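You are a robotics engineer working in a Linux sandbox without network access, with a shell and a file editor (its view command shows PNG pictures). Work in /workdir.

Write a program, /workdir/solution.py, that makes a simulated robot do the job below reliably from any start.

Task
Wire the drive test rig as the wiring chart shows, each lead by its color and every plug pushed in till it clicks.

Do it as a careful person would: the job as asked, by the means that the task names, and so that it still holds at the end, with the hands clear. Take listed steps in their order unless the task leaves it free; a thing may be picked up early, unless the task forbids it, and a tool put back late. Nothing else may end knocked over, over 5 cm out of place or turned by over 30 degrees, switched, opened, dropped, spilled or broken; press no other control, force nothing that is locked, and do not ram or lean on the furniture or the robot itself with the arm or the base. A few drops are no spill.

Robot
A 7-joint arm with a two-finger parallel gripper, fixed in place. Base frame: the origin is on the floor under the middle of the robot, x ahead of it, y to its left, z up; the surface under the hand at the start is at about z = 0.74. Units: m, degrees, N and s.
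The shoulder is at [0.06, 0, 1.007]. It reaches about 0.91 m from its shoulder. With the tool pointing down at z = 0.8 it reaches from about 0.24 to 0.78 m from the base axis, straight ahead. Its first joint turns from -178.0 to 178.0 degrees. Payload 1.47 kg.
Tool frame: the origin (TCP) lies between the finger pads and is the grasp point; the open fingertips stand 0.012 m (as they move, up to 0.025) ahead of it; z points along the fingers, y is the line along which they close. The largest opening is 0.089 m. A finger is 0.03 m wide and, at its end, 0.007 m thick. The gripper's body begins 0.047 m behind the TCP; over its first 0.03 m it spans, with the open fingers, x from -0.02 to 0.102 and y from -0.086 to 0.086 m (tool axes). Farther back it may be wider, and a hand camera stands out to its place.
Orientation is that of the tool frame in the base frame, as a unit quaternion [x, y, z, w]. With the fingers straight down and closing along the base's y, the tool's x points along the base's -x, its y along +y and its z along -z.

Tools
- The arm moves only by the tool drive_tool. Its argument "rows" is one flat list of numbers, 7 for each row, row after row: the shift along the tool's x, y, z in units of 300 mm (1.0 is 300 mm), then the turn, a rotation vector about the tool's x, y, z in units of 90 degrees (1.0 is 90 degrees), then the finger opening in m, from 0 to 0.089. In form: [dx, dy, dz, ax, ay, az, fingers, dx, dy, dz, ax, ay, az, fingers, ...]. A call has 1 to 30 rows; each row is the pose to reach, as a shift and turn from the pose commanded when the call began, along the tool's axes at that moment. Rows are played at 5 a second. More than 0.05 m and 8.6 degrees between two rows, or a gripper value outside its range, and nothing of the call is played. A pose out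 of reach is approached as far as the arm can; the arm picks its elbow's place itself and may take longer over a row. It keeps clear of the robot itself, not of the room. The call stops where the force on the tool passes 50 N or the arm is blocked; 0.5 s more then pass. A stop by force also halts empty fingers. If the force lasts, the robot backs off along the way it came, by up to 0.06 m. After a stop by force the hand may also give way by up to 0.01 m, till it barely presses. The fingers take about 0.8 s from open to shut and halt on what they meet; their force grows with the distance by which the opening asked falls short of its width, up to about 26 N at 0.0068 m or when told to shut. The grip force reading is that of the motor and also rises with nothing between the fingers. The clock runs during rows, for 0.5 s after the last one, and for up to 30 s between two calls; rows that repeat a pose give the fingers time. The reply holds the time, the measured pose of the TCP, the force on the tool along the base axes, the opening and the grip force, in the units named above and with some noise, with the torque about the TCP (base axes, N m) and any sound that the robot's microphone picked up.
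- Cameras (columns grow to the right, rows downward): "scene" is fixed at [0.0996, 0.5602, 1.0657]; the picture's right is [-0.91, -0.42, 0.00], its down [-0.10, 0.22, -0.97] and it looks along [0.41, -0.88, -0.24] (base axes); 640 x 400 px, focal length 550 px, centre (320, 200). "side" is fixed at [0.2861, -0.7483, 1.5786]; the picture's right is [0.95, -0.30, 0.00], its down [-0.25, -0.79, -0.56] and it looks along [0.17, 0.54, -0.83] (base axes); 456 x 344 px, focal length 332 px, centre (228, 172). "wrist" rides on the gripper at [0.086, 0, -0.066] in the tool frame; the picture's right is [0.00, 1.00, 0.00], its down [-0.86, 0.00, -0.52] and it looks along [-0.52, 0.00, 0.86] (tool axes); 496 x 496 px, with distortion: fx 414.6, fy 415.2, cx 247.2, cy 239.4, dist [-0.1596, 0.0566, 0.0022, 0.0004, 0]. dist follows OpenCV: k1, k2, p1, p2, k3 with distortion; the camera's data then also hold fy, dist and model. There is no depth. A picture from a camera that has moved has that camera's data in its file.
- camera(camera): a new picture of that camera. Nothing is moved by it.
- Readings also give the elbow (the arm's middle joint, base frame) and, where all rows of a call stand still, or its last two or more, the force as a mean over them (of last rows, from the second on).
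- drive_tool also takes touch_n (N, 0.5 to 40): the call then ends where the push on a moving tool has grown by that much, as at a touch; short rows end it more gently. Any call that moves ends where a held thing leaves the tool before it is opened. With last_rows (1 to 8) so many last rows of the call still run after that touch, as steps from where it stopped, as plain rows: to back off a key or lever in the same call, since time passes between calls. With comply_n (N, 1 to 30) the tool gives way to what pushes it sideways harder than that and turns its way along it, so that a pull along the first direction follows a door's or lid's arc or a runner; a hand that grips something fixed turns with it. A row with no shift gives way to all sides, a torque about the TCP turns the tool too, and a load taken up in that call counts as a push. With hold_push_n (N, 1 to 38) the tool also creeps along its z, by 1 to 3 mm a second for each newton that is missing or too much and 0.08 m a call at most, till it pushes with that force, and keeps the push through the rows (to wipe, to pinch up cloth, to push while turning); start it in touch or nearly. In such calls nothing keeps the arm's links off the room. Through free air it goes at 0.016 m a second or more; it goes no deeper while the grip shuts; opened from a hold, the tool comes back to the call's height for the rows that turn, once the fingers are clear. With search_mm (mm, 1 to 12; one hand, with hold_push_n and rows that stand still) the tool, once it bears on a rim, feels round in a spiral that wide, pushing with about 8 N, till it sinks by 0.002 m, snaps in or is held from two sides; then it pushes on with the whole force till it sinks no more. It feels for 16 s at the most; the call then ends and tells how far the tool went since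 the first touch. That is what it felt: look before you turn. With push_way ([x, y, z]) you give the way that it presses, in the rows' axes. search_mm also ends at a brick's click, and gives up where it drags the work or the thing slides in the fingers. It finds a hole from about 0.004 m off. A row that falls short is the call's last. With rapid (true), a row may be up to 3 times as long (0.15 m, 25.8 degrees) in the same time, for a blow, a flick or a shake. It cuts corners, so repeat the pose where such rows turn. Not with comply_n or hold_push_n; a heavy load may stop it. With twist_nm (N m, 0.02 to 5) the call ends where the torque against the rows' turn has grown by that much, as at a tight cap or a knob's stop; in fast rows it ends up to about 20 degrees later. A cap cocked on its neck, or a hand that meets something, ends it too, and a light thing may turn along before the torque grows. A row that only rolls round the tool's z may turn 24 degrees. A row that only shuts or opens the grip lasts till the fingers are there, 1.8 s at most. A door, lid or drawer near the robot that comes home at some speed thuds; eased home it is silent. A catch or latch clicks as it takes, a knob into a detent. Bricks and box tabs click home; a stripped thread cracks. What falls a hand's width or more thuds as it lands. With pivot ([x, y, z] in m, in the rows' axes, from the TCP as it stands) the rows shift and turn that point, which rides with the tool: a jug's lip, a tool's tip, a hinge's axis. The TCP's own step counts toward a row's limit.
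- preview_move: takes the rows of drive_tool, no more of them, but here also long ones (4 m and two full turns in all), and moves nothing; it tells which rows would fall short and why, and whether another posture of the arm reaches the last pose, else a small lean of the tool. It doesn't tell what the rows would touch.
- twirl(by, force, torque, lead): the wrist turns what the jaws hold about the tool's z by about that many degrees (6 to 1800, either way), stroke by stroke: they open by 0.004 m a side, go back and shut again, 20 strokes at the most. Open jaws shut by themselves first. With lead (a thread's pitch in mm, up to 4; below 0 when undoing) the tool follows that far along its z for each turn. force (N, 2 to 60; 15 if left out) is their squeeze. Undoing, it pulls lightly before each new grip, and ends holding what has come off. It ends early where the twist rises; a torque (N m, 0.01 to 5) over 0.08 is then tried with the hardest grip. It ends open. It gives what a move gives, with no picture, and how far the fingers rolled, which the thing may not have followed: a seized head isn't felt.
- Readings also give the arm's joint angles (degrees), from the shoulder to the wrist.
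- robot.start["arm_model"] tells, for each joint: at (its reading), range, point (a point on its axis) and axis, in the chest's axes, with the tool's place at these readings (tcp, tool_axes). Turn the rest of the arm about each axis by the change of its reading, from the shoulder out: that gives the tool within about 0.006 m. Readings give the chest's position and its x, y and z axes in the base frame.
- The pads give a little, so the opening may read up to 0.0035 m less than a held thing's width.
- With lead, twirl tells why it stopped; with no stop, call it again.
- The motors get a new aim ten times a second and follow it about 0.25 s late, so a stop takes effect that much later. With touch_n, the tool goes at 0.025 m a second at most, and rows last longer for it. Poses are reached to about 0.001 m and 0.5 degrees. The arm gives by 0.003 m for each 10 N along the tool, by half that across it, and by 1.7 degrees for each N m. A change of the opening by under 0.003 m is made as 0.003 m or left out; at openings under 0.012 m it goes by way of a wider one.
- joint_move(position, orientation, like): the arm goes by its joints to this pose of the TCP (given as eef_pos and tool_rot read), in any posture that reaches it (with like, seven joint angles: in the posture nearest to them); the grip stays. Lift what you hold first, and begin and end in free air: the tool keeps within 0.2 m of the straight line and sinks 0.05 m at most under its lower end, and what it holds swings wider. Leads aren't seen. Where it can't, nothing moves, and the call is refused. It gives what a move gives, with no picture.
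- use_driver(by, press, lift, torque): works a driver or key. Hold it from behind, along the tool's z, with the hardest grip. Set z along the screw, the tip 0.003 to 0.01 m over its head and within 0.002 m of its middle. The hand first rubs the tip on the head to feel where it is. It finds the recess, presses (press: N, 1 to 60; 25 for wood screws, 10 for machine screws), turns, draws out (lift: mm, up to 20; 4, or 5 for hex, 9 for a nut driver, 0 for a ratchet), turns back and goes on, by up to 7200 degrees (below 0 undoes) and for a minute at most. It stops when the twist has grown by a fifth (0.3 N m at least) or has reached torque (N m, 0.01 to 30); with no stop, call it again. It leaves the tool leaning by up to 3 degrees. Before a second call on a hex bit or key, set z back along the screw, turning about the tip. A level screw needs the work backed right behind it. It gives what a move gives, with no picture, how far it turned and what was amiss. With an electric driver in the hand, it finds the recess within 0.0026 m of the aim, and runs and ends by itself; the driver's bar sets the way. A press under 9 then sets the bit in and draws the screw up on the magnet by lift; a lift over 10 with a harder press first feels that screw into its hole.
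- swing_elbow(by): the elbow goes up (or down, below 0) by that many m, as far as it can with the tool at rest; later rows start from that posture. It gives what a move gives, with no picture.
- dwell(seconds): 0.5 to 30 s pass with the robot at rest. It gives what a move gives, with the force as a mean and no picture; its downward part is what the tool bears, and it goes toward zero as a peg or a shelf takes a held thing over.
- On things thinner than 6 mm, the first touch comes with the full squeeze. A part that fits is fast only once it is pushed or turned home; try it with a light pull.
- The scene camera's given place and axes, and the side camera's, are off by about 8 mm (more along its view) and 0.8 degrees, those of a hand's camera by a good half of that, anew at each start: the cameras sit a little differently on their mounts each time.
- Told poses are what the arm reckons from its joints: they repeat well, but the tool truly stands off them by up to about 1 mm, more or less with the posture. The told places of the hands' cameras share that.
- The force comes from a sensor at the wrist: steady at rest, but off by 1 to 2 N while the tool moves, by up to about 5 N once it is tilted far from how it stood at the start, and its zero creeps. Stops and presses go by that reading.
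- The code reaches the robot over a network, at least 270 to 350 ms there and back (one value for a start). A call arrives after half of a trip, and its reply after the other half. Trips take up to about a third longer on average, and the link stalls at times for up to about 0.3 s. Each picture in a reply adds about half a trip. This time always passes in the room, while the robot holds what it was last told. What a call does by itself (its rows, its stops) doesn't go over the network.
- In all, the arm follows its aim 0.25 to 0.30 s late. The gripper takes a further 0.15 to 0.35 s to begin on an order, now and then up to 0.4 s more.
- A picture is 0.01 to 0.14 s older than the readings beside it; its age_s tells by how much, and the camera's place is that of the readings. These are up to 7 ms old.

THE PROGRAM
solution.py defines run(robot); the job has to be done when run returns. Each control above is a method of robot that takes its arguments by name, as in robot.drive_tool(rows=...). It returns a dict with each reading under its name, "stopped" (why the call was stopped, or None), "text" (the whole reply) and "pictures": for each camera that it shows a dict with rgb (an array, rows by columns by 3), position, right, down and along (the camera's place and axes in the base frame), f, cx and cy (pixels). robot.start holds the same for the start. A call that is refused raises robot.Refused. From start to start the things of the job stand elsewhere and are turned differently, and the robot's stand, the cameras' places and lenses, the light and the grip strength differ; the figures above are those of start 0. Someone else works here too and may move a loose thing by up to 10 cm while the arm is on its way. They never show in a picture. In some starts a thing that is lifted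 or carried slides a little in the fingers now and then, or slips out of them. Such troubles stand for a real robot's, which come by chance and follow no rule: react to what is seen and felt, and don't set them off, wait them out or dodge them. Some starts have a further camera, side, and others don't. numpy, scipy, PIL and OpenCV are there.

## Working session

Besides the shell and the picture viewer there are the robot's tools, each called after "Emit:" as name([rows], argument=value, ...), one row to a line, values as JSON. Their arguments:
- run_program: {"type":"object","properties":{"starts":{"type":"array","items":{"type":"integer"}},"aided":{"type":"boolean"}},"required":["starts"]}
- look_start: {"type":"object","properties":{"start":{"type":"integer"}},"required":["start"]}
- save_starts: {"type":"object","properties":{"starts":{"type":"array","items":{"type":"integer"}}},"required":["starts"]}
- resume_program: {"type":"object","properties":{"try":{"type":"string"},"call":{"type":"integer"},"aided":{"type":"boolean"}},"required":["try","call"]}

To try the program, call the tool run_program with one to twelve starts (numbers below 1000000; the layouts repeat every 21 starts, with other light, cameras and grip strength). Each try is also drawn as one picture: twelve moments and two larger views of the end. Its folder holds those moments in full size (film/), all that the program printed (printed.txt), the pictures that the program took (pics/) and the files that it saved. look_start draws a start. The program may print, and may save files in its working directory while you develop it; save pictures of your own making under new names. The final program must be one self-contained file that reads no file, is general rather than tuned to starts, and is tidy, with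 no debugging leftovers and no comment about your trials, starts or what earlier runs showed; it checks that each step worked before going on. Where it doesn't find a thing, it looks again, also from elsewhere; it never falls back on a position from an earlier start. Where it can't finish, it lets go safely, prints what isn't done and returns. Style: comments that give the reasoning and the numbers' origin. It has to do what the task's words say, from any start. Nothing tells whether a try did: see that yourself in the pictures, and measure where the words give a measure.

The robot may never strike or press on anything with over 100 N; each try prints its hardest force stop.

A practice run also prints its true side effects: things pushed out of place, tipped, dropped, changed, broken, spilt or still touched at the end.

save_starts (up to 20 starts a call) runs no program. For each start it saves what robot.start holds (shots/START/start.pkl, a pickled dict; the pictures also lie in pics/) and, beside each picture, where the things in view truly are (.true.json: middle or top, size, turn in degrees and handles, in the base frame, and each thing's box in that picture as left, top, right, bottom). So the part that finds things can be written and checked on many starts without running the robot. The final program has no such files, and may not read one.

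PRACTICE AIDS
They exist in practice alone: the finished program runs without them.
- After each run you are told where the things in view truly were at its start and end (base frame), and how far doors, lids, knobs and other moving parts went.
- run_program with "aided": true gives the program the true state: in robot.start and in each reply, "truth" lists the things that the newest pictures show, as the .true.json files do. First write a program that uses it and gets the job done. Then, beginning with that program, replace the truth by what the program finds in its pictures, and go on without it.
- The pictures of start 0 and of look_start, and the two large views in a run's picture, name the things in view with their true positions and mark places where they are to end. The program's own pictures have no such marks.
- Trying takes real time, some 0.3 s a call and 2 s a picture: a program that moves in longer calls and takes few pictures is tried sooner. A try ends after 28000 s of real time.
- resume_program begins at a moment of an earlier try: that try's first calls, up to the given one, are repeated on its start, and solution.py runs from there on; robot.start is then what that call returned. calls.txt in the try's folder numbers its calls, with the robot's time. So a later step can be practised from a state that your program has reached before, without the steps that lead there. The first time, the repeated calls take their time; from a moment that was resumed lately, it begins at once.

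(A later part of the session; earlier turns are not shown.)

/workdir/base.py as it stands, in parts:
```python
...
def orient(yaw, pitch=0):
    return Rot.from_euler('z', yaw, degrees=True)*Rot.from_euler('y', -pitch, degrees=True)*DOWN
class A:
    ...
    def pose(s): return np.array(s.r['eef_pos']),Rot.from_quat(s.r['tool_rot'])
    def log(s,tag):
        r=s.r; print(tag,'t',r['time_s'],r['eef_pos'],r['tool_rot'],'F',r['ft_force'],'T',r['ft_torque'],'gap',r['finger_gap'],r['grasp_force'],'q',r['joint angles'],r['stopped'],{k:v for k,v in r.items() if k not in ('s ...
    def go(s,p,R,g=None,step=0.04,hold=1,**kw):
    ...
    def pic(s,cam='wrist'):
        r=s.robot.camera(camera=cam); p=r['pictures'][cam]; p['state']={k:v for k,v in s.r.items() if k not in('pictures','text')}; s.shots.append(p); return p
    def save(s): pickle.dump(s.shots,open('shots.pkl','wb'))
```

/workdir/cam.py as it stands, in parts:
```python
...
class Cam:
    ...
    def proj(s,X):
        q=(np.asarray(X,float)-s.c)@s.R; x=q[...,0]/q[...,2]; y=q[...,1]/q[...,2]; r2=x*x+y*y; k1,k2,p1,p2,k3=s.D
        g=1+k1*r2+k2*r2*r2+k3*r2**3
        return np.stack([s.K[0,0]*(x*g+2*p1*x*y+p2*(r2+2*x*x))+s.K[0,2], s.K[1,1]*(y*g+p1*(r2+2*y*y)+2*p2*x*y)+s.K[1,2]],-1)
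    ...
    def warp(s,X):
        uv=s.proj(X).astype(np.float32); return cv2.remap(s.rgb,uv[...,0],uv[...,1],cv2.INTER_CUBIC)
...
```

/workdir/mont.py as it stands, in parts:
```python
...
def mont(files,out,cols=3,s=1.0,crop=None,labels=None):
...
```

View /workdir/v/a.png

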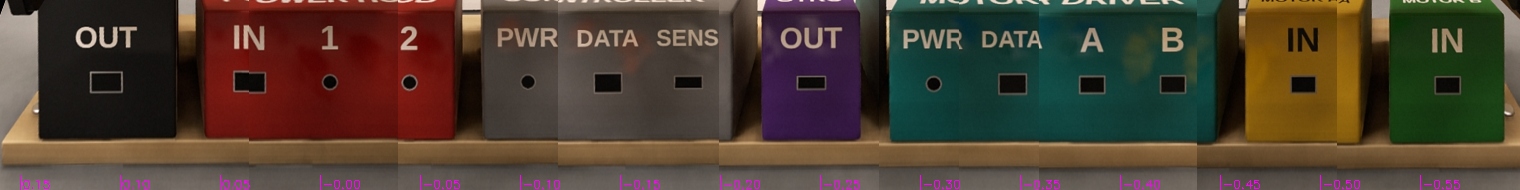

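```bash
cd /workdir; cat > cal2.py <<'EOF'
import pickle; from cam import *
from PIL import Image
from scipy.optimize import least_squares
from scipy.special import erf
np.set_printoptions(precision=4,suppress=True,linewidth=150)
s=pickle.load(open('runs/004_start0/shots.pkl','rb'))[:20]
u=np.array([106,248,330,410,528,608,688,811,933,1012,1092,1172,1303,1448]); y0=0.16-u*0.0005
size=np.array([(15,10),(15,10),(7,7),(7,7),(7,7),(13,9),(14,6),(14,6),(7,7),(13,9),(12,8),(12,8),(12,8),(12,8)],float)
rnd=[2,3,4,8]
def sd(a,b,w,h,r):
    if r: return np.hypot(a,b)-w/2
    return np.maximum(abs(a)-w/2,abs(b)-h/2)
S=np.stack([np.full(14,0.556),y0,np.full(14,0.789)],1); corr=np.zeros(6)
for it in range(3):
    obs=[];sz=[[] for _ in range(14)]
    for i,p in enumerate(s):
        c=Cam(p,corr)
        for k in range(14):
            uv=c.proj(S[k])
            if abs(c.c[1]-S[k,1])>0.2 or not(25<uv[0]<470 and 25<uv[1]<470) or (uv[1]>320 and (uv[0]<125 or uv[0]>405)): continue
            g=np.arange(-14,14.01,0.2); a,b=np.meshgrid(g,g[20:-20])
            w=c.warp(S[k]+np.stack([a*0,a,b],-1)/1000).astype(float).min(-1)
            t=np.exp(-sd(a,b,*size[k],k in rnd)**2/0.3); m=(abs(a)<size[k,0]/2+1.5)&(abs(b)<size[k,1]/2+1.5)
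            t=t[m.any(1)][:,m.any(0)]
            r=cv2.matchTemplate(w.astype(np.float32),t.astype(np.float32),cv2.TM_CCOEFF_NORMED); j=np.unravel_index(r.argmax(),r.shape)
            a0=(j[1]-(r.shape[1]-1)/2)*0.2; b0=(j[0]-(r.shape[0]-1)/2)*0.2
            m=abs(sd(a-a0,b-b0,*size[k],k in rnd))<2
            def res(x):
                d=sd(a[m]-x[0],b[m]-x[1],x[2],x[3],k in rnd); M=np.stack([np.ones_like(d),erf(d/0.5),np.exp(-d*d/0.3)],1)
                return M@np.linalg.lstsq(M,w[m],rcond=None)[0]-w[m]
            f=least_squares(res,[a0,b0,*size[k]],diff_step=1e-3)
            q=1-np.var(f.fun)/np.var(w[m])
            if q>0.6: obs.append((i,k,c.proj(S[k]+np.array([0,f.x[0],f.x[1]])/1000))); sz[k].append(f.x[2:4])
    def res(x):
        cs=[Cam(p,x[:6]) for p in s]; X=x[6:].reshape(14,3)
        return np.concatenate([cs[i].proj(X[k])-uv for i,k,uv in obs])
    f=least_squares(res,np.r_[corr,S.ravel()],loss='soft_l1',f_scale=0.5,x_scale=0.001); corr=f.x[:6]; S=f.x[6:].reshape(14,3)
    size=np.array([np.median(z,0) for z in sz]); size[rnd,1]=size[rnd,0]
    print(len(obs),f.fun.std(),corr[:3],np.degrees(corr[3:]))
print(np.c_[S,size,(S[0,1]-S[:,1])*1000])
r=f.fun.reshape(-1,2); I=np.array([o[0] for o in obs])
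for i in range(20):
    if (I==i).any(): print(i,(I==i).sum(),r[I==i].mean(0),r[I==i].std(0),s[i]['age_s'])
pickle.dump((corr,S,obs),open('cal0.pkl','wb'))
EOF
python3 cal2.py
```

```text
65 0.5971680764338251 [-0.0054 -0.0028  0.0075] [-0.2259  0.1471  0.4202]
66 0.5049945293622161 [-0.0046 -0.0023  0.0076] [ 0.079  -0.1535  0.4197]
66 0.5052279943943029 [-0.0046 -0.0022  0.0076] [ 0.0785 -0.154   0.4198]
[[  0.5608   0.1021   0.7824  15.5208   9.9404   0.    ]
 [  0.5604   0.0303   0.7826  15.5558   9.8976  71.7632]
 [  0.5603  -0.0098   0.7826   7.1658   7.1658 111.8558]
 [  0.5602  -0.0499   0.7826   7.1589   7.1589 151.943 ]
 [  0.5599  -0.1089   0.7827   6.8863   6.8863 210.9707]
 [  0.5597  -0.1489   0.7827  13.518    9.5679 250.9979]
 [  0.5592  -0.1889   0.7829  13.6081   6.0611 290.9539]
 [  0.5589  -0.2502   0.7829  13.8311   6.296  352.2942]
 [  0.5597  -0.3117   0.782    7.2263   7.2263 413.7933]
 [  0.558   -0.3517   0.7832  13.5607   9.7675 453.7455]
 [  0.5582  -0.3915   0.7829  12.293    8.3392 493.5877]
 [  0.558   -0.4314   0.7828  12.2725   8.308  533.4697]
 [  0.5587  -0.4965   0.7822  12.3666   8.4285 598.5762]
 [  0.5586  -0.5684   0.782   12.3077   8.3103 670.4567]]
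0 3 [0.1284 0.0602] [0.0526 0.0737] 0.05
1 3 [0.1839 0.0977] [0.0382 0.0278] 0.039
2 3 [-0.0271  0.1386] [0.0472 0.0367] 0.04
3 5 [-0.0896 -0.0203] [0.1229 0.0661] 0.036
4 3 [0.1807 0.0608] [0.0101 0.0851] 0.039
5 3 [-0.1488 -0.0408] [0.1187 0.0581] 0.032
6 4 [-0.1277 -0.0915] [0.0625 0.0707] 0.033
7 4 [-0.0723 -0.1741] [0.056  0.0253] 0.041
8 4 [ 0.0134 -0.0093] [0.0125 0.1298] 0.05
9 3 [ 1.1244 -0.6082] [0.3982 0.1861] 0.031
10 4 [ 0.4388 -0.4287] [0.2078 0.1812] 0.03
11 4 [0.6129 0.126 ] [0.2451 0.0552] 0.022
12 3 [-0.9328  0.5879] [0.2568 0.0979] 0.034
13 4 [-1.8521  0.2489] [0.7501 0.0873] 0.029
14 3 [-0.7674  0.0694] [0.4575 0.0214] 0.024
15 3 [-0.1775 -0.3492] [0.0473 0.2018] 0.019
16 2 [0.1661 0.0046] [0.0227 0.0033] 0.027
17 2 [0.3246 0.1077] [0.0853 0.0288] 0.038
18 4 [-0.0491 -0.0074] [0.1529 0.1188] 0.051
19 2 [0.1288 0.2036] [0.1513 0.0627] 0.03
```

```bash
cd /workdir; cat > cal3.py <<'EOF'
import pickle; from cam import *; from mont import mont
corr=pickle.load(open('cal0.pkl','rb'))[0]
s=[x['pictures']['wrist'] for x in pickle.load(open('runs/003_start0/shots.pkl','rb'))]
s2=pickle.load(open('runs/004_start0/shots.pkl','rb'))
L=[(s[13],0.375,-0.015,-3),(s[14],0.475,-0.042,-27),(s[15],0.449,-0.114,25),(s[16],0.444,-0.257,-19),(s[17],0.435,-0.326,23),(s2[19],0.496,-0.464,20)]
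ims=[]
for p,x,y,yaw in L:
    c=Cam(p,corr); a,b=np.meshgrid(np.arange(-35,35,0.1),np.arange(15,-15,-0.1)); t=np.radians(yaw)
    X=np.stack([x+(a*np.cos(t)-b*np.sin(t))/1000,y+(a*np.sin(t)+b*np.cos(t))/1000,a*0+0.753],-1)
    w=c.warp(X)
    for u in range(0,700,50): cv2.line(w,(u,290),(u,300),(255,0,255))
    for u in range(0,300,50): cv2.line(w,(690,u),(700,u),(255,0,255))
    ims.append(w); print(c.c-[x,y,0.753])
mont(ims,'v/a.png',2)
EOF
python3 cal3.py
```

```text
[-0.04899555  0.02142249  0.11240772]
[-0.03879247  0.01799482  0.11300755]
[-0.03609717 -0.02490473  0.11450669]
[-0.04366016  0.02073409  0.11294904]
[-0.03951885 -0.02324424  0.11372632]
[-0.08062012 -0.01962714  0.11646349]
```

View /workdir/v/a.png

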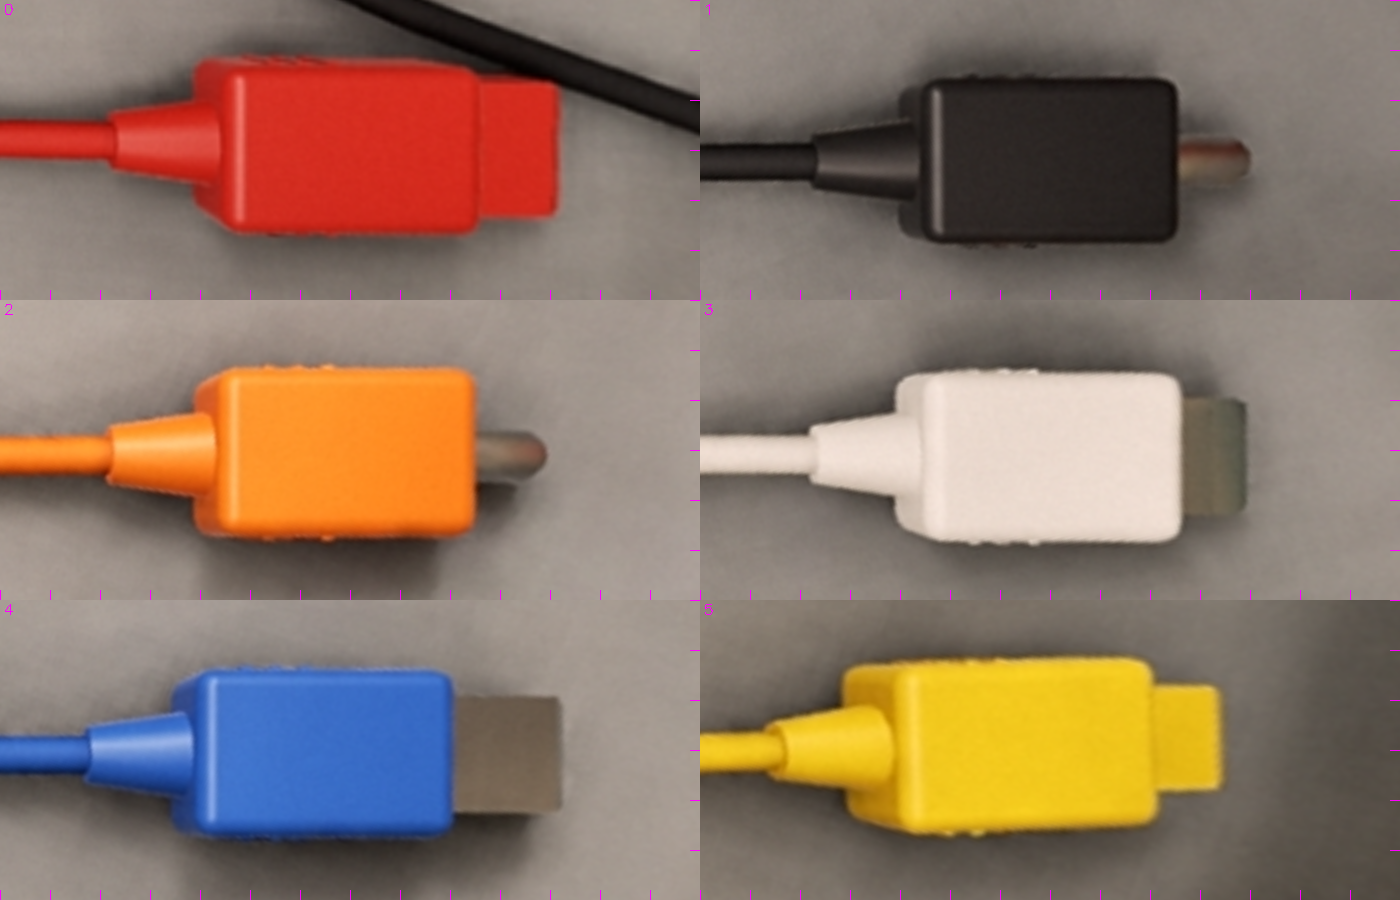

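```bash
cd /workdir; cat base.py > solution.py; cat >> solution.py <<'EOF'
def run(robot):
    a=A(robot)
    a.go([0.45,0.13,0.80],orient(0))
    for g in (0.089,0.05,0.03,0.017,0.0):
        a.go([0.45,0.13,0.775],orient(0),g=g,hold=6)
        if g in (0.03,0.017,0.0): a.pic()
        a.go([0.45,0.13,0.745],orient(0),step=0.002,hold=0,touch_n=3); print(a.r['text'].replace('\n',' | '))
        a.r=robot.dwell(seconds=0.5); a.log('dwell')
    a.go([0.45,0.13,0.83],orient(0),g=0.03)
    c=np.array([0.449,-0.114]); yaw=25; d=np.array([np.cos(np.radians(yaw)),np.sin(np.radians(yaw))])
    p=c-0.005*d
    a.go([*p,0.83],orient(yaw)); a.go([*p,0.79],orient(yaw)); a.pic()
    a.go([*p,0.767],orient(yaw),step=0.01); a.pic()
    a.go([*p,0.767],orient(yaw),g=0,hold=4); a.pic()
    a.go([*p,0.803],orient(yaw),step=0.01); a.pic()
    a.go([0.5602-0.028-0.015,-0.0499,0.7826+0.767-0.7465],orient(0),step=0.02); a.pic()
    a.go([0.5602-0.028-0.004,-0.0499,0.7826+0.767-0.7465],orient(0),step=0.02); a.pic(); a.pic('scene')
    a.save()
EOF
```

```text
(no output)
```

Emit:
run_program(starts=[0])

```text
start 0: the program ran to its end; ended at 53 s after 34 calls; force stops 0; side effects: rig power two lead a is still touched; picture: runs/005_start0/film.png
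truly, at the start (base frame, m): red lead middle [0.282, 0.014, 0.743]; red plug middle [0.377, 0.033, 0.747], turned -93.0 degrees; red plug middle [0.375, -0.015, 0.746], turned -93.0 degrees; black lead middle [0.397, 0.023, 0.743]; black plug middle [0.496, 0.001, 0.746], turned -117.0 degrees; black plug middle [0.475, -0.042, 0.746], turned -117.0 degrees; orange lead middle [0.349, -0.193, 0.743]; orange plug middle [0.449, -0.114, 0.746], turned -65.0 degrees; orange plug middle [0.475, -0.157, 0.746], turned -64.0 degrees; white lead middle [0.363, -0.204, 0.745]; white plug middle [0.458, -0.21, 0.747], turned -110.0 degrees; white plug middle [0.444, -0.257, 0.746], turned -109.0 degrees; blue lead middle [0.338, -0.394, 0.743]; blue plug middle [0.435, -0.326, 0.746], turned -67.0 degrees; blue plug middle [0.454, -0.37, 0.746], turned -67.0 degrees; yellow lead middle [0.399, -0.478, 0.743]
truly, at the end (base frame, m): red lead middle [0.282, 0.014, 0.743]; red plug middle [0.377, 0.033, 0.747], turned -93.0 degrees; red plug middle [0.375, -0.015, 0.746], turned -93.0 degrees; black lead middle [0.397, 0.023, 0.743]; black plug middle [0.496, 0.001, 0.746], turned -117.0 degrees; black plug middle [0.475, -0.042, 0.746], turned -117.0 degrees; orange lead middle [0.39, -0.122, 0.751]; orange plug middle [0.531, -0.049, 0.782], turned -90.0 degrees; orange plug middle [0.479, -0.156, 0.746], turned -61.0 degrees; white lead middle [0.394, -0.145, 0.747]; white plug middle [0.463, -0.208, 0.747], turned -141.0 degrees; white plug middle [0.428, -0.236, 0.747], turned -146.0 degrees; blue lead middle [0.338, -0.394, 0.743]; blue plug middle [0.435, -0.326, 0.746], turned -67.0 degrees; blue plug middle [0.454, -0.37, 0.746], turned -67.0 degrees; yellow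 lead middle [0.399, -0.478, 0.743]
ine, as far along as the tool got"}
time_s: 33.4 | eef_pos: [0.4505, 0.1304, 0.7648] | tool_rot: [0.0, 1.0, -0.003, 0.0] | ft_force: [-0.1, -0.2, 0.8] | ft_torque: [0.01, 0.04, 0.0] | finger_gap: 0.0 | grasp_force: 21.3 | joint angles: [129.4, -32.2, -113.9, 137.6, -49.9, 39.9, -125.7] | elbow: [0.2079, -0.104, 1.2439] | joints allow a turn about the tool's z of: [330.0, -60.0] | chest position: [0.0001, 0.0, 1.007] | chest axes: [[1.0, 0.0, 0.0], [0.0, 1.0, 0.0], [0.0, 0.0, 1.0]] | stopped in row 7: the force on the tool changed by as much as was asked; the commanded pose now lies on the row's line, as far along as the tool got
dwell t 34.8 [0.4505, 0.1304, 0.7648] [0.0, 1.0, -0.002, 0.0] F [0.3, 0.0, 0.2] T [0.01, 0.04, 0.0] gap 0.0 21.6 q [129.4, -32.2, -113.9, 137.5, -49.9, 39.9, -125.7] None {'mean force': [0.4, -0.04, 0.21]}
go [0.45 0.13 0.83] t 36.2 [0.4495, 0.1289, 0.8296] [0.0, 1.0, 0.002, 0.0] F [0.0, -0.1, 0.1] T [0.02, -0.01, 0.0] gap 0.03 0.1 q [113.0, -28.1, -94.3, 137.7, -39.4, 47.3, -132.8] None {}
go [ 0.4445 -0.1161  0.83  ] t 38.9 [0.4447, -0.1165, 0.8305] [-0.217, 0.976, 0.0, 0.003] F [0.1, 0.1, -0.1] T [-0.01, 0.03, -0.01] gap 0.03 0.2 q [76.4, -60.6, -86.0, 136.1, -66.2, 71.5, -175.4] None {}
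go [ 0.4445 -0.1161  0.79  ] t 40.3 [0.4441, -0.1158, 0.7898] [-0.217, 0.976, -0.001, -0.002] F [0.2, -0.3, 0.2] T [0.06, 0.02, 0.0] gap 0.03 0.0 q [79.5, -61.0, -93.2, 136.7, -71.3, 67.6, -173.4] None {}
go [ 0.4445 -0.1161  0.767 ] t 42.5 [0.4445, -0.1156, 0.7671] [-0.216, 0.976, -0.001, -0.002] F [-0.1, 0.0, 0.0] T [-0.01, -0.01, 0.01] gap 0.03 0.0 q [81.4, -61.8, -97.3, 136.6, -74.6, 65.4, -172.2] None {}
go [ 0.4445 -0.1161  0.767 ] t 44.9 [0.4444, -0.1161, 0.7674] [-0.217, 0.976, 0.0, 0.003] F [0.2, 0.4, 0.2] T [-0.01, 0.02, 0.01] gap 0.0166 25.7 q [80.9, -62.0, -97.2, 136.9, -74.8, 65.0, -172.4] None {'mean force': [0.28, 0.35, 0.14]}
go [ 0.4445 -0.1161  0.803 ] t 47.4 [0.4448, -0.1168, 0.8027] [-0.216, 0.976, 0.002, -0.002] F [0.1, 0.0, -0.6] T [0.01, 0.01, -0.01] gap 0.0166 25.5 q [78.6, -60.4, -91.2, 136.3, -69.0, 68.5, -174.6] None {}
go [ 0.5172 -0.0499  0.8031] t 50.0 [0.518, -0.0489, 0.8032] [0.0, 1.0, 0.001, 0.003] F [0.5, -0.1, -0.3] T [0.02, 0.07, 0.0] gap 0.017 25.9 q [99.9, -57.9, -97.7, 125.0, -66.3, 66.3, -142.3] None {}
go [ 0.5282 -0.0499  0.8031] t 51.9 [0.5278, -0.0504, 0.8028] [0.0, 1.0, -0.002, -0.003] F [0.0, 0.0, -0.4] T [-0.01, -0.01, 0.0] gap 0.0166 25.6 q [102.3, -58.2, -98.8, 122.3, -65.8, 67.3, -142.9] None {}
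```

```bash
cd /workdir; D=$(ls -d runs/* | tail -1); grep -E "^dwell|^time" $D/printed.txt | sed -e 's/q \[.*//' | cut -c1-500 | head -4; grep -E "^dwell" $D/printed.txt | sed -e 's/q \[.*//'; python3 -c "
import pickle; from mont import mont
s=pickle.load(open('$D/shots.pkl','rb')); print(len(s))
mont([p['rgb'] for p in s[:9]],'v/a.png',3,1.0)"; tail -1 $D/calls.txt
```

```text
time_s: 8.2 | eef_pos: [0.4507, 0.1302, 0.7528] | tool_rot: [0.0, 1.0, -0.001, -0.001] | ft_force: [0.2, 0.1, 0.1] | ft_torque: [-0.01, 0.03, 0.0] | finger_gap: 0.0888 | grasp_force: 0.1 | joint angles: [132.7, -32.5, -118.0, 137.4, -50.9, 37.8, -125.2] | elbow: [0.215, -0.099, 1.2411] | joints allow a turn about the tool's z of: [320.0, -60.0] | chest position: [0.0001, 0.0, 1.007] | chest axes: [[1.0, 0.0, 0.0], [0.0, 1.0, 0.0], [0.0, 0.0, 1.0]] | stopped in row 14: the force on the tool chang
dwell t 9.5 [0.4507, 0.1302, 0.7529] [0.0, 1.0, -0.001, -0.001] F [0.1, 0.1, 0.1] T [-0.02, 0.01, 0.01] gap 0.0888 0.1 
time_s: 14.2 | eef_pos: [0.4498, 0.1304, 0.7637] | tool_rot: [0.0, 1.0, 0.003, 0.002] | ft_force: [0.0, 0.2, 0.4] | ft_torque: [-0.02, 0.03, 0.0] | finger_gap: 0.05 | grasp_force: 0.1 | joint angles: [129.6, -31.5, -114.6, 138.1, -49.2, 38.3, -126.4] | elbow: [0.2059, -0.1019, 1.246] | joints allow a turn about the tool's z of: [330.0, -60.0] | chest position: [0.0001, 0.0, 1.007] | chest axes: [[1.0, 0.0, 0.0], [0.0, 1.0, 0.0], [0.0, 0.0, 1.0]] | stopped in row 8: the force on the tool changed 
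dwell t 15.5 [0.4498, 0.1304, 0.7637] [0.0, 1.0, 0.003, 0.002] F [0.2, 0.2, 0.6] T [-0.01, 0.04, 0.0] gap 0.05 0.1 
dwell t 9.5 [0.4507, 0.1302, 0.7529] [0.0, 1.0, -0.001, -0.001] F [0.1, 0.1, 0.1] T [-0.02, 0.01, 0.01] gap 0.0888 0.1 
dwell t 15.5 [0.4498, 0.1304, 0.7637] [0.0, 1.0, 0.003, 0.002] F [0.2, 0.2, 0.6] T [-0.01, 0.04, 0.0] gap 0.05 0.1 
dwell t 21.8 [0.45, 0.1301, 0.7655] [0.0, 1.0, -0.002, 0.0] F [0.1, -0.1, 0.0] T [0.04, 0.01, 0.0] gap 0.03 0.2 
dwell t 28.2 [0.4502, 0.13, 0.766] [0.0, 1.0, 0.002, -0.002] F [0.1, 0.1, 0.1] T [-0.02, 0.01, 0.0] gap 0.0166 0.2 
dwell t 34.8 [0.4505, 0.1304, 0.7648] [0.0, 1.0, -0.002, 0.0] F [0.3, 0.0, 0.2] T [0.01, 0.04, 0.0] gap 0.0 21.6 
10
34 52.8 s camera
```

View /workdir/v/a.png

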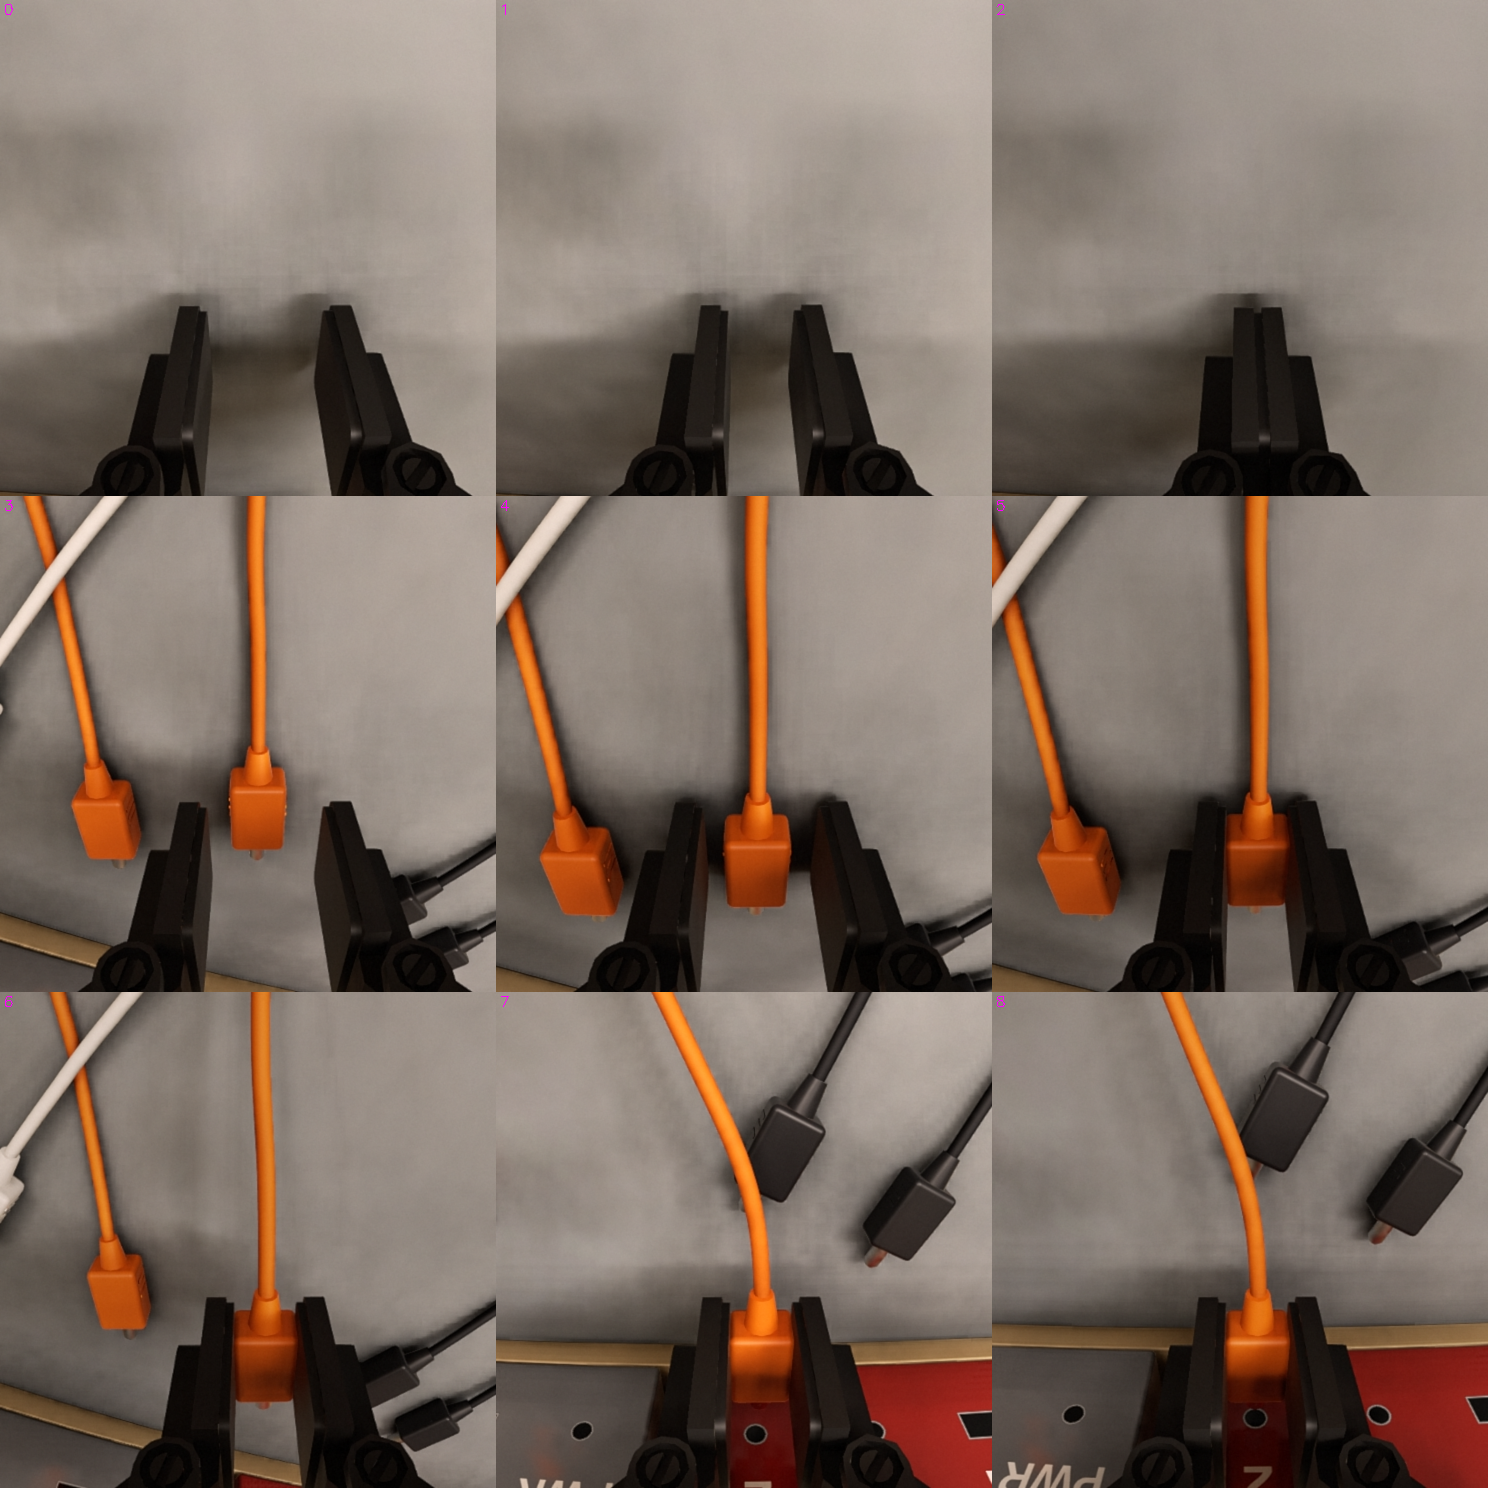

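```bash
cd /workdir; cat base.py > solution.py; cat >> solution.py <<'EOF'
def run(robot):
    a=A(robot); a.g=0
    a.r=robot.dwell(seconds=0.5)
    z=0.7826+0.767-0.7465
    for i in range(9):
        a.go([0.5602-0.028+0.0015*i,-0.0499,z],orient(0),step=0.002,hold=2)
        print(a.r['text'].replace('\n',' | ').split('chest axes')[1][50:])
        if i in (2,5,8): a.pic()
        if a.r['ft_force'][0]<-25: break
    a.pic()
    a.save()
EOF
```

```text
(no output)
```

Emit:
resume_program(try="005_start0", call=34)

```text
start 0: the program ran to its end; ended at 71 s after 14 calls; force stops 0; side effects: rig power two lead a is still touched; picture: runs/006_start0/film.png
truly, at the start (base frame, m): red lead middle [0.282, 0.014, 0.743]; red plug middle [0.377, 0.033, 0.747], turned -93.0 degrees; red plug middle [0.375, -0.015, 0.746], turned -93.0 degrees; black lead middle [0.397, 0.023, 0.743]; black plug middle [0.496, 0.001, 0.746], turned -117.0 degrees; black plug middle [0.475, -0.042, 0.746], turned -117.0 degrees; orange lead middle [0.349, -0.193, 0.743]; orange plug middle [0.449, -0.114, 0.746], turned -65.0 degrees; orange plug middle [0.475, -0.157, 0.746], turned -64.0 degrees; white lead middle [0.363, -0.204, 0.745]; white plug middle [0.458, -0.21, 0.747], turned -110.0 degrees; white plug middle [0.444, -0.257, 0.746], turned -109.0 degrees; blue lead middle [0.338, -0.394, 0.743]; blue plug middle [0.435, -0.326, 0.746], turned -67.0 degrees; blue plug middle [0.454, -0.37, 0.746], turned -67.0 degrees; yellow lead middle [0.399, -0.478, 0.743]
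truly, at the end (base frame, m): red lead middle [0.282, 0.014, 0.743]; red plug middle [0.377, 0.033, 0.747], turned -93.0 degrees; red plug middle [0.375, -0.015, 0.746], turned -93.0 degrees; black lead middle [0.397, 0.023, 0.743]; black plug middle [0.496, 0.001, 0.746], turned -117.0 degrees; black plug middle [0.475, -0.042, 0.746], turned -117.0 degrees; orange lead middle [0.4, -0.114, 0.751]; orange plug middle [0.547, -0.049, 0.782], turned -90.0 degrees; orange plug middle [0.485, -0.156, 0.746], turned -66.0 degrees; white lead middle [0.402, -0.137, 0.747]; white plug middle [0.464, -0.207, 0.747], turned -149.0 degrees; white plug middle [0.426, -0.231, 0.747], turned -153.0 degrees; blue lead middle [0.338, -0.394, 0.743]; blue plug middle [0.435, -0.326, 0.746], turned -67.0 degrees; blue plug middle [0.454, -0.37, 0.746], turned -67.0 degrees; yellow lead middle [0.399, -0.478, 0.743]
go [ 0.5322 -0.0499  0.8031] t 56.3 [0.5312, -0.05, 0.8037] [0.0, 1.0, 0.0, 0.002] F [0.1, -0.3, -0.2] T [0.03, 0.01, -0.01] gap 0.0166 25.7 q [102.5, -58.3, -98.8, 121.9, -66.0, 67.0, -143.0] None {'mean force': [0.04, -0.22, -0.23]}
0]]
go [ 0.5337 -0.0499  0.8031] t 58.0 [0.5341, -0.0503, 0.8033] [0.0, 1.0, 0.0, 0.002] F [-1.5, -1.2, 0.5] T [-0.02, 0.03, -0.03] gap 0.0166 26.2 q [103.0, -58.4, -99.1, 121.3, -66.0, 67.1, -143.1] None {'mean force': [-1.56, -1.02, 0.66]}
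0]]
go [ 0.5352 -0.0499  0.8031] t 59.5 [0.5351, -0.0502, 0.8035] [0.002, 1.0, 0.002, -0.004] F [-2.9, -1.9, 2.0] T [0.03, 0.02, -0.03] gap 0.0166 26.1 q [103.6, -58.6, -99.3, 120.5, -65.3, 67.7, -143.4] None {'mean force': [-2.85, -1.71, 1.84]}
0.0, 1.0]]
go [ 0.5367 -0.0499  0.8031] t 61.5 [0.5358, -0.05, 0.8033] [-0.002, 1.0, -0.002, 0.001] F [-4.5, -2.2, 2.6] T [-0.06, 0.08, -0.06] gap 0.0166 25.6 q [103.5, -58.5, -99.3, 120.9, -66.0, 67.3, -143.3] None {'mean force': [-4.46, -2.14, 2.66]}
0.0, 1.0]]
go [ 0.5382 -0.0499  0.8031] t 63.2 [0.5365, -0.0501, 0.8033] [0.001, 1.0, 0.002, -0.003] F [-9.6, -2.2, 5.2] T [-0.06, 0.09, -0.05] gap 0.0166 25.6 q [103.7, -58.7, -99.4, 120.4, -65.5, 67.6, -143.5] None {'mean force': [-9.15, -2.92, 4.97]}
3, -0.0001, 1.0]]
go [ 0.5397 -0.0499  0.8031] t 64.9 [0.5387, -0.0499, 0.8035] [0.002, 1.0, -0.002, -0.001] F [-12.0, -3.5, 5.6] T [-0.11, 0.14, -0.09] gap 0.0166 25.8 q [104.3, -58.5, -99.6, 120.1, -65.8, 67.6, -143.0] None {'mean force': [-12.03, -3.46, 5.6]}
4, -0.0001, 1.0]]
go [ 0.5412 -0.0499  0.8031] t 67.2 [0.5431, -0.0501, 0.803] [-0.001, 1.0, -0.003, 0.002] F [-8.6, -3.6, 6.3] T [-0.04, 0.06, -0.08] gap 0.0166 25.7 q [104.9, -58.7, -99.9, 119.3, -66.0, 67.5, -143.4] None {'mean force': [-8.66, -3.46, 6.2], 'heard': 'snap'}
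3, -0.0001, 1.0]] | heard: snap
go [ 0.5427 -0.0499  0.8031] t 68.7 [0.5431, -0.0502, 0.803] [0.002, 1.0, 0.001, 0.004] F [-6.6, -4.2, 5.5] T [-0.05, 0.02, -0.08] gap 0.0166 26.1 q [104.5, -58.9, -99.8, 119.5, -66.0, 67.2, -143.3] None {'mean force': [-6.62, -4.01, 5.54]}
3, -0.0001, 1.0]]
go [ 0.5442 -0.0499  0.8031] t 70.1 [0.5433, -0.0503, 0.8032] [-0.001, 1.0, 0.002, -0.003] F [-9.3, -3.3, 5.4] T [-0.07, 0.04, -0.1] gap 0.0166 25.7 q [105.1, -59.0, -100.0, 118.7, -65.3, 68.0, -144.0] None {'mean force': [-9.44, -3.5, 5.4]}
3, -0.0001, 1.0]]
```

```bash
cd /workdir; D=$(ls -d runs/* | tail -1);  python3 -c "
import pickle; from mont import mont
s=pickle.load(open('$D/shots.pkl','rb')); print(len(s))
mont([p['rgb'] for p in s[:9]],'v/a.png',4,2.0,crop=(160,270,370,496))"; tail -1 $D/calls.txt
```

```text
4
48 71.0 s camera
```

View /workdir/v/a.png

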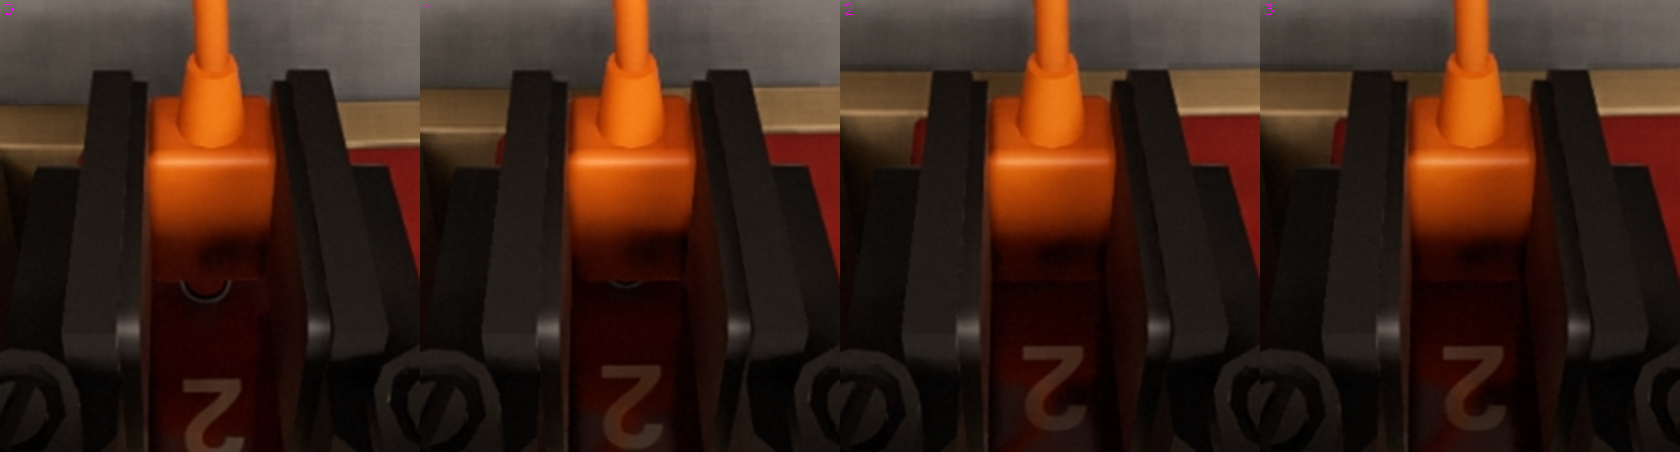

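```bash
cd /workdir; cat > base2.py <<'EOF'
class B(A):
    def __init__(s,robot):
        A.__init__(s,robot); s.p,s.R=s.pose()
    def log(s,tag):
        r=s.r; p,R=s.pose()
        print(tag,'t',r['time_s'],'p',r['eef_pos'],'e',np.round((p-s.p)*1000,1),np.round((R*s.R.inv()).as_rotvec(degrees=True),2),'F',r.get('mean force',r['ft_force']),'gap',r['finger_gap'],r['stopped'] or '',{k:v for k,v in r.items() if k not in ('mean force','stopped','text','time_s','eef_pos','tool_rot','ft_force','ft_torque','finger_gap','grasp_force','joint angles','elbow',"joints allow a turn about the tool's z of",'chest position','chest axes','truth','pictures')})
    def go(s,p,R,g=None,step=0.04,hold=1,**kw):
        if g is not None: s.g=g
        p0,R0=s.p,s.R
        d=R0.inv().apply(np.array(p)-p0); w=(R0.inv()*R).as_rotvec(degrees=True)
        n=int(max(1,np.ceil(np.linalg.norm(d)/step),np.ceil(np.linalg.norm(w)/7)))
        rows=[]
        for i in list(range(1,n+1))+[n]*hold:
            rows+=list(d*i/n/0.3)+list(w*i/n/90)+[s.g]
        s.r=s.robot.drive_tool(rows=[float(x) for x in rows],**kw); s.p=np.array(p,float); s.R=R; s.log('go')
        if s.r['stopped'] or 'hold_push_n' in kw: s.p=s.pose()[0]
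        return s.r
EOF
cat base.py base2.py > solution.py; cat >> solution.py <<'EOF'
def run(robot):
    a=B(robot); a.g=0
    a.r=robot.dwell(seconds=0.5); a.p,a.R=a.pose()
    z=0.7826+0.767-0.7465; x=0.5602-0.028; y=-0.0499
    for i in range(3):
        a.go([x-0.02,y,z+0.01],orient(0)); a.go([x-0.004,y,z],orient(0)); a.go(a.p,a.R)
    for dy,dz in ((0,0),(0.001,0),(0.002,0),(0.003,0),(-0.0015,0),(-0.0025,0),(0,0.0015),(0,0.0025),(0,-0.0015),(0,-0.0025)):
        print('offset',dy,dz)
        a.go([x-0.003,y+dy,z+dz],orient(0))
        a.go([x+0.005,y+dy,z+dz],orient(0),step=0.002,hold=2)
        a.go([x-0.003,y+dy,z+dz],orient(0))
    a.pic()
    a.go([x-0.003,y+0.003,z+0.002],orient(0))
    a.go(a.p,a.R,hold=3,hold_push_n=25,search_mm=5,push_way=[-1,0,0]); print(a.r['text'])
    a.pic()
    a.r=robot.dwell(seconds=0.5); a.log('dw')
    a.save()
EOF
```

```text
(no output)
```

Emit:
resume_program(try="005_start0", call=34)

```text
start 0: the program ran to its end; ended at 123 s after 45 calls; force stops 0; side effects: rig power two lead a is still touched; picture: runs/007_start0/film.png
truly, at the start (base frame, m): red lead middle [0.282, 0.014, 0.743]; red plug middle [0.377, 0.033, 0.747], turned -93.0 degrees; red plug middle [0.375, -0.015, 0.746], turned -93.0 degrees; black lead middle [0.397, 0.023, 0.743]; black plug middle [0.496, 0.001, 0.746], turned -117.0 degrees; black plug middle [0.475, -0.042, 0.746], turned -117.0 degrees; orange lead middle [0.349, -0.193, 0.743]; orange plug middle [0.449, -0.114, 0.746], turned -65.0 degrees; orange plug middle [0.475, -0.157, 0.746], turned -64.0 degrees; white lead middle [0.363, -0.204, 0.745]; white plug middle [0.458, -0.21, 0.747], turned -110.0 degrees; white plug middle [0.444, -0.257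, 0.746], turned -109.0 degrees; blue lead middle [0.338, -0.394, 0.743]; blue plug middle [0.435, -0.326, 0.746], turned -67.0 degrees; blue plug middle [0.454, -0.37, 0.746], turned -67.0 degrees; yellow lead middle [0.399, -0.478, 0.743]
truly, at the end (base frame, m): red lead middle [0.282, 0.014, 0.743]; red plug middle [0.377, 0.033, 0.747], turned -93.0 degrees; red plug middle [0.375, -0.015, 0.746], turned -93.0 degrees; black lead middle [0.397, 0.023, 0.743]; black plug middle [0.496, 0.001, 0.746], turned -117.0 degrees; black plug middle [0.475, -0.042, 0.746], turned -117.0 degrees; orange lead middle [0.4, -0.112, 0.753]; orange plug middle [0.546, -0.049, 0.784], turned -90.0 degrees; orange plug middle [0.486, -0.157, 0.746], turned -68.0 degrees; white lead middle [0.402, -0.135, 0.748]; white plug middle [0.464, -0.206, 0.747], turned -150.0 degrees; white plug middle [0.425, -0.229, 0.747], turned -153.0 degrees; blue lead middle [0.338, -0.394, 0.743]; blue plug middle [0.435, -0.326, 0.746], turned -67.0 degrees; blue plug middle [0.454, -0.37, 0.746], turned -67.0 degrees; yellow lead middle [0.399, -0.478, 0.743]
9, -1.33] gap 0.0166  {}
go t 100.0 p [0.5291, -0.0503, 0.8046] e [-0.1 -0.4  0. ] [ 0.   -0.23  0.  ] F [0.3, 0.1, -0.2] gap 0.0166  {}
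offset 0 0.0025
go t 101.3 p [0.5292, -0.05, 0.8058] e [ 0.  -0.1  0.2] [ 0.   -0.23  0.  ] F [0.2, 0.1, 0.1] gap 0.0166  {}
go t 103.5 p [0.5352, -0.0503, 0.8043] e [-2.  -0.4 -1.3] [0.   0.23 0.  ] F [-3.49, 0.15, -2.6] gap 0.0166  {}
go t 104.9 p [0.5288, -0.0505, 0.8064] e [-0.4 -0.6  0.8] [ 0.   -0.23  0.  ] F [0.3, 0.0, -0.1] gap 0.0166  {}
offset 0 -0.0015
go t 106.2 p [0.5288, -0.0502, 0.802] e [-0.4 -0.3  0.4] [ 0.11 -0.23  0.  ] F [0.0, -0.1, 0.0] gap 0.0166  {}
go t 108.5 p [0.5347, -0.0499, 0.802] e [-2.5  0.   0.4] [0.   0.11 0.  ] F [-5.79, 0.33, 2.78] gap 0.0166  {}
go t 109.8 p [0.5286, -0.0508, 0.8022] e [-0.6 -0.9  0.6] [ 0.   -0.23  0.  ] F [0.3, 0.1, -0.1] gap 0.0166  {}
offset 0 -0.0025
go t 111.0 p [0.5289, -0.0507, 0.8012] e [-0.3 -0.8  0.6] [ 0.11 -0.23  0.  ] F [0.2, 0.1, -0.1] gap 0.0166  {}
go t 113.4 p [0.5342, -0.0498, 0.801] e [-3.   0.1  0.4] [ 0.    0.23 -0.11] F [-8.32, -0.77, 3.95] gap 0.0166  {}
go t 114.6 p [0.5297, -0.05, 0.8011] e [ 0.5 -0.1  0.5] [ 0.   -0.23  0.  ] F [0.0, 0.2, 0.2] gap 0.0166  {}
go t 116.5 p [0.5295, -0.0471, 0.8052] e [ 0.3 -0.2  0.1] [ 0.   -0.23  0.  ] F [0.3, 0.1, -0.1] gap 0.0166  {}
go t 120.7 p [0.544, -0.0497, 0.805] e [14.8 -2.8 -0.1] [-1.49  3.09  0.11] F [-8.09, -1.65, 0.97] gap 0.0166 stopped in row 4: it sank and bears again, or is held from two sides; the commanded pose is now the measured one {'the tool went since the first touch': [0.0083, 0.0002, 0.0009], 'heard': 'snap', 'stopped in row 4': 'it sank and bears again, or is held from two sides; the commanded pose is now the measured one'}
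time_s: 120.7
eef_pos: [0.544, -0.0497, 0.805]
tool_rot: [-0.001, 1.0, -0.013, -0.027]
ft_force: [-0.7, 0.2, 0.7]
mean force: [-8.09, -1.65, 0.97]
ft_torque: [-0.06, -0.03, -0.02]
finger_gap: 0.0166
grasp_force: 26.0
joint angles: [108.2, -57.6, -101.1, 116.2, -63.1, 70.9, -144.4]
elbow: [0.188, -0.2239, 1.1549]
joints allow a turn about the tool's z of: [350.0, -30.0]
the tool went since the first touch: [0.0083, 0.0002, 0.0009]
chest position: [0.0001, 0.0, 1.007]
chest axes: [[1.0, 0.0, 0.0], [0.0, 1.0, 0.0], [0.0, 0.0, 1.0]]
heard: snap
stopped in row 4: it sank and bears again, or is held from two sides; the commanded pose is now the measured one
dw t 122.6 p [0.544, -0.0497, 0.8049] e [ 0.   0.  -0.1] [-1.49  3.09  0.11] F [-0.38, 0.23, 0.38] gap 0.0166  {}
```

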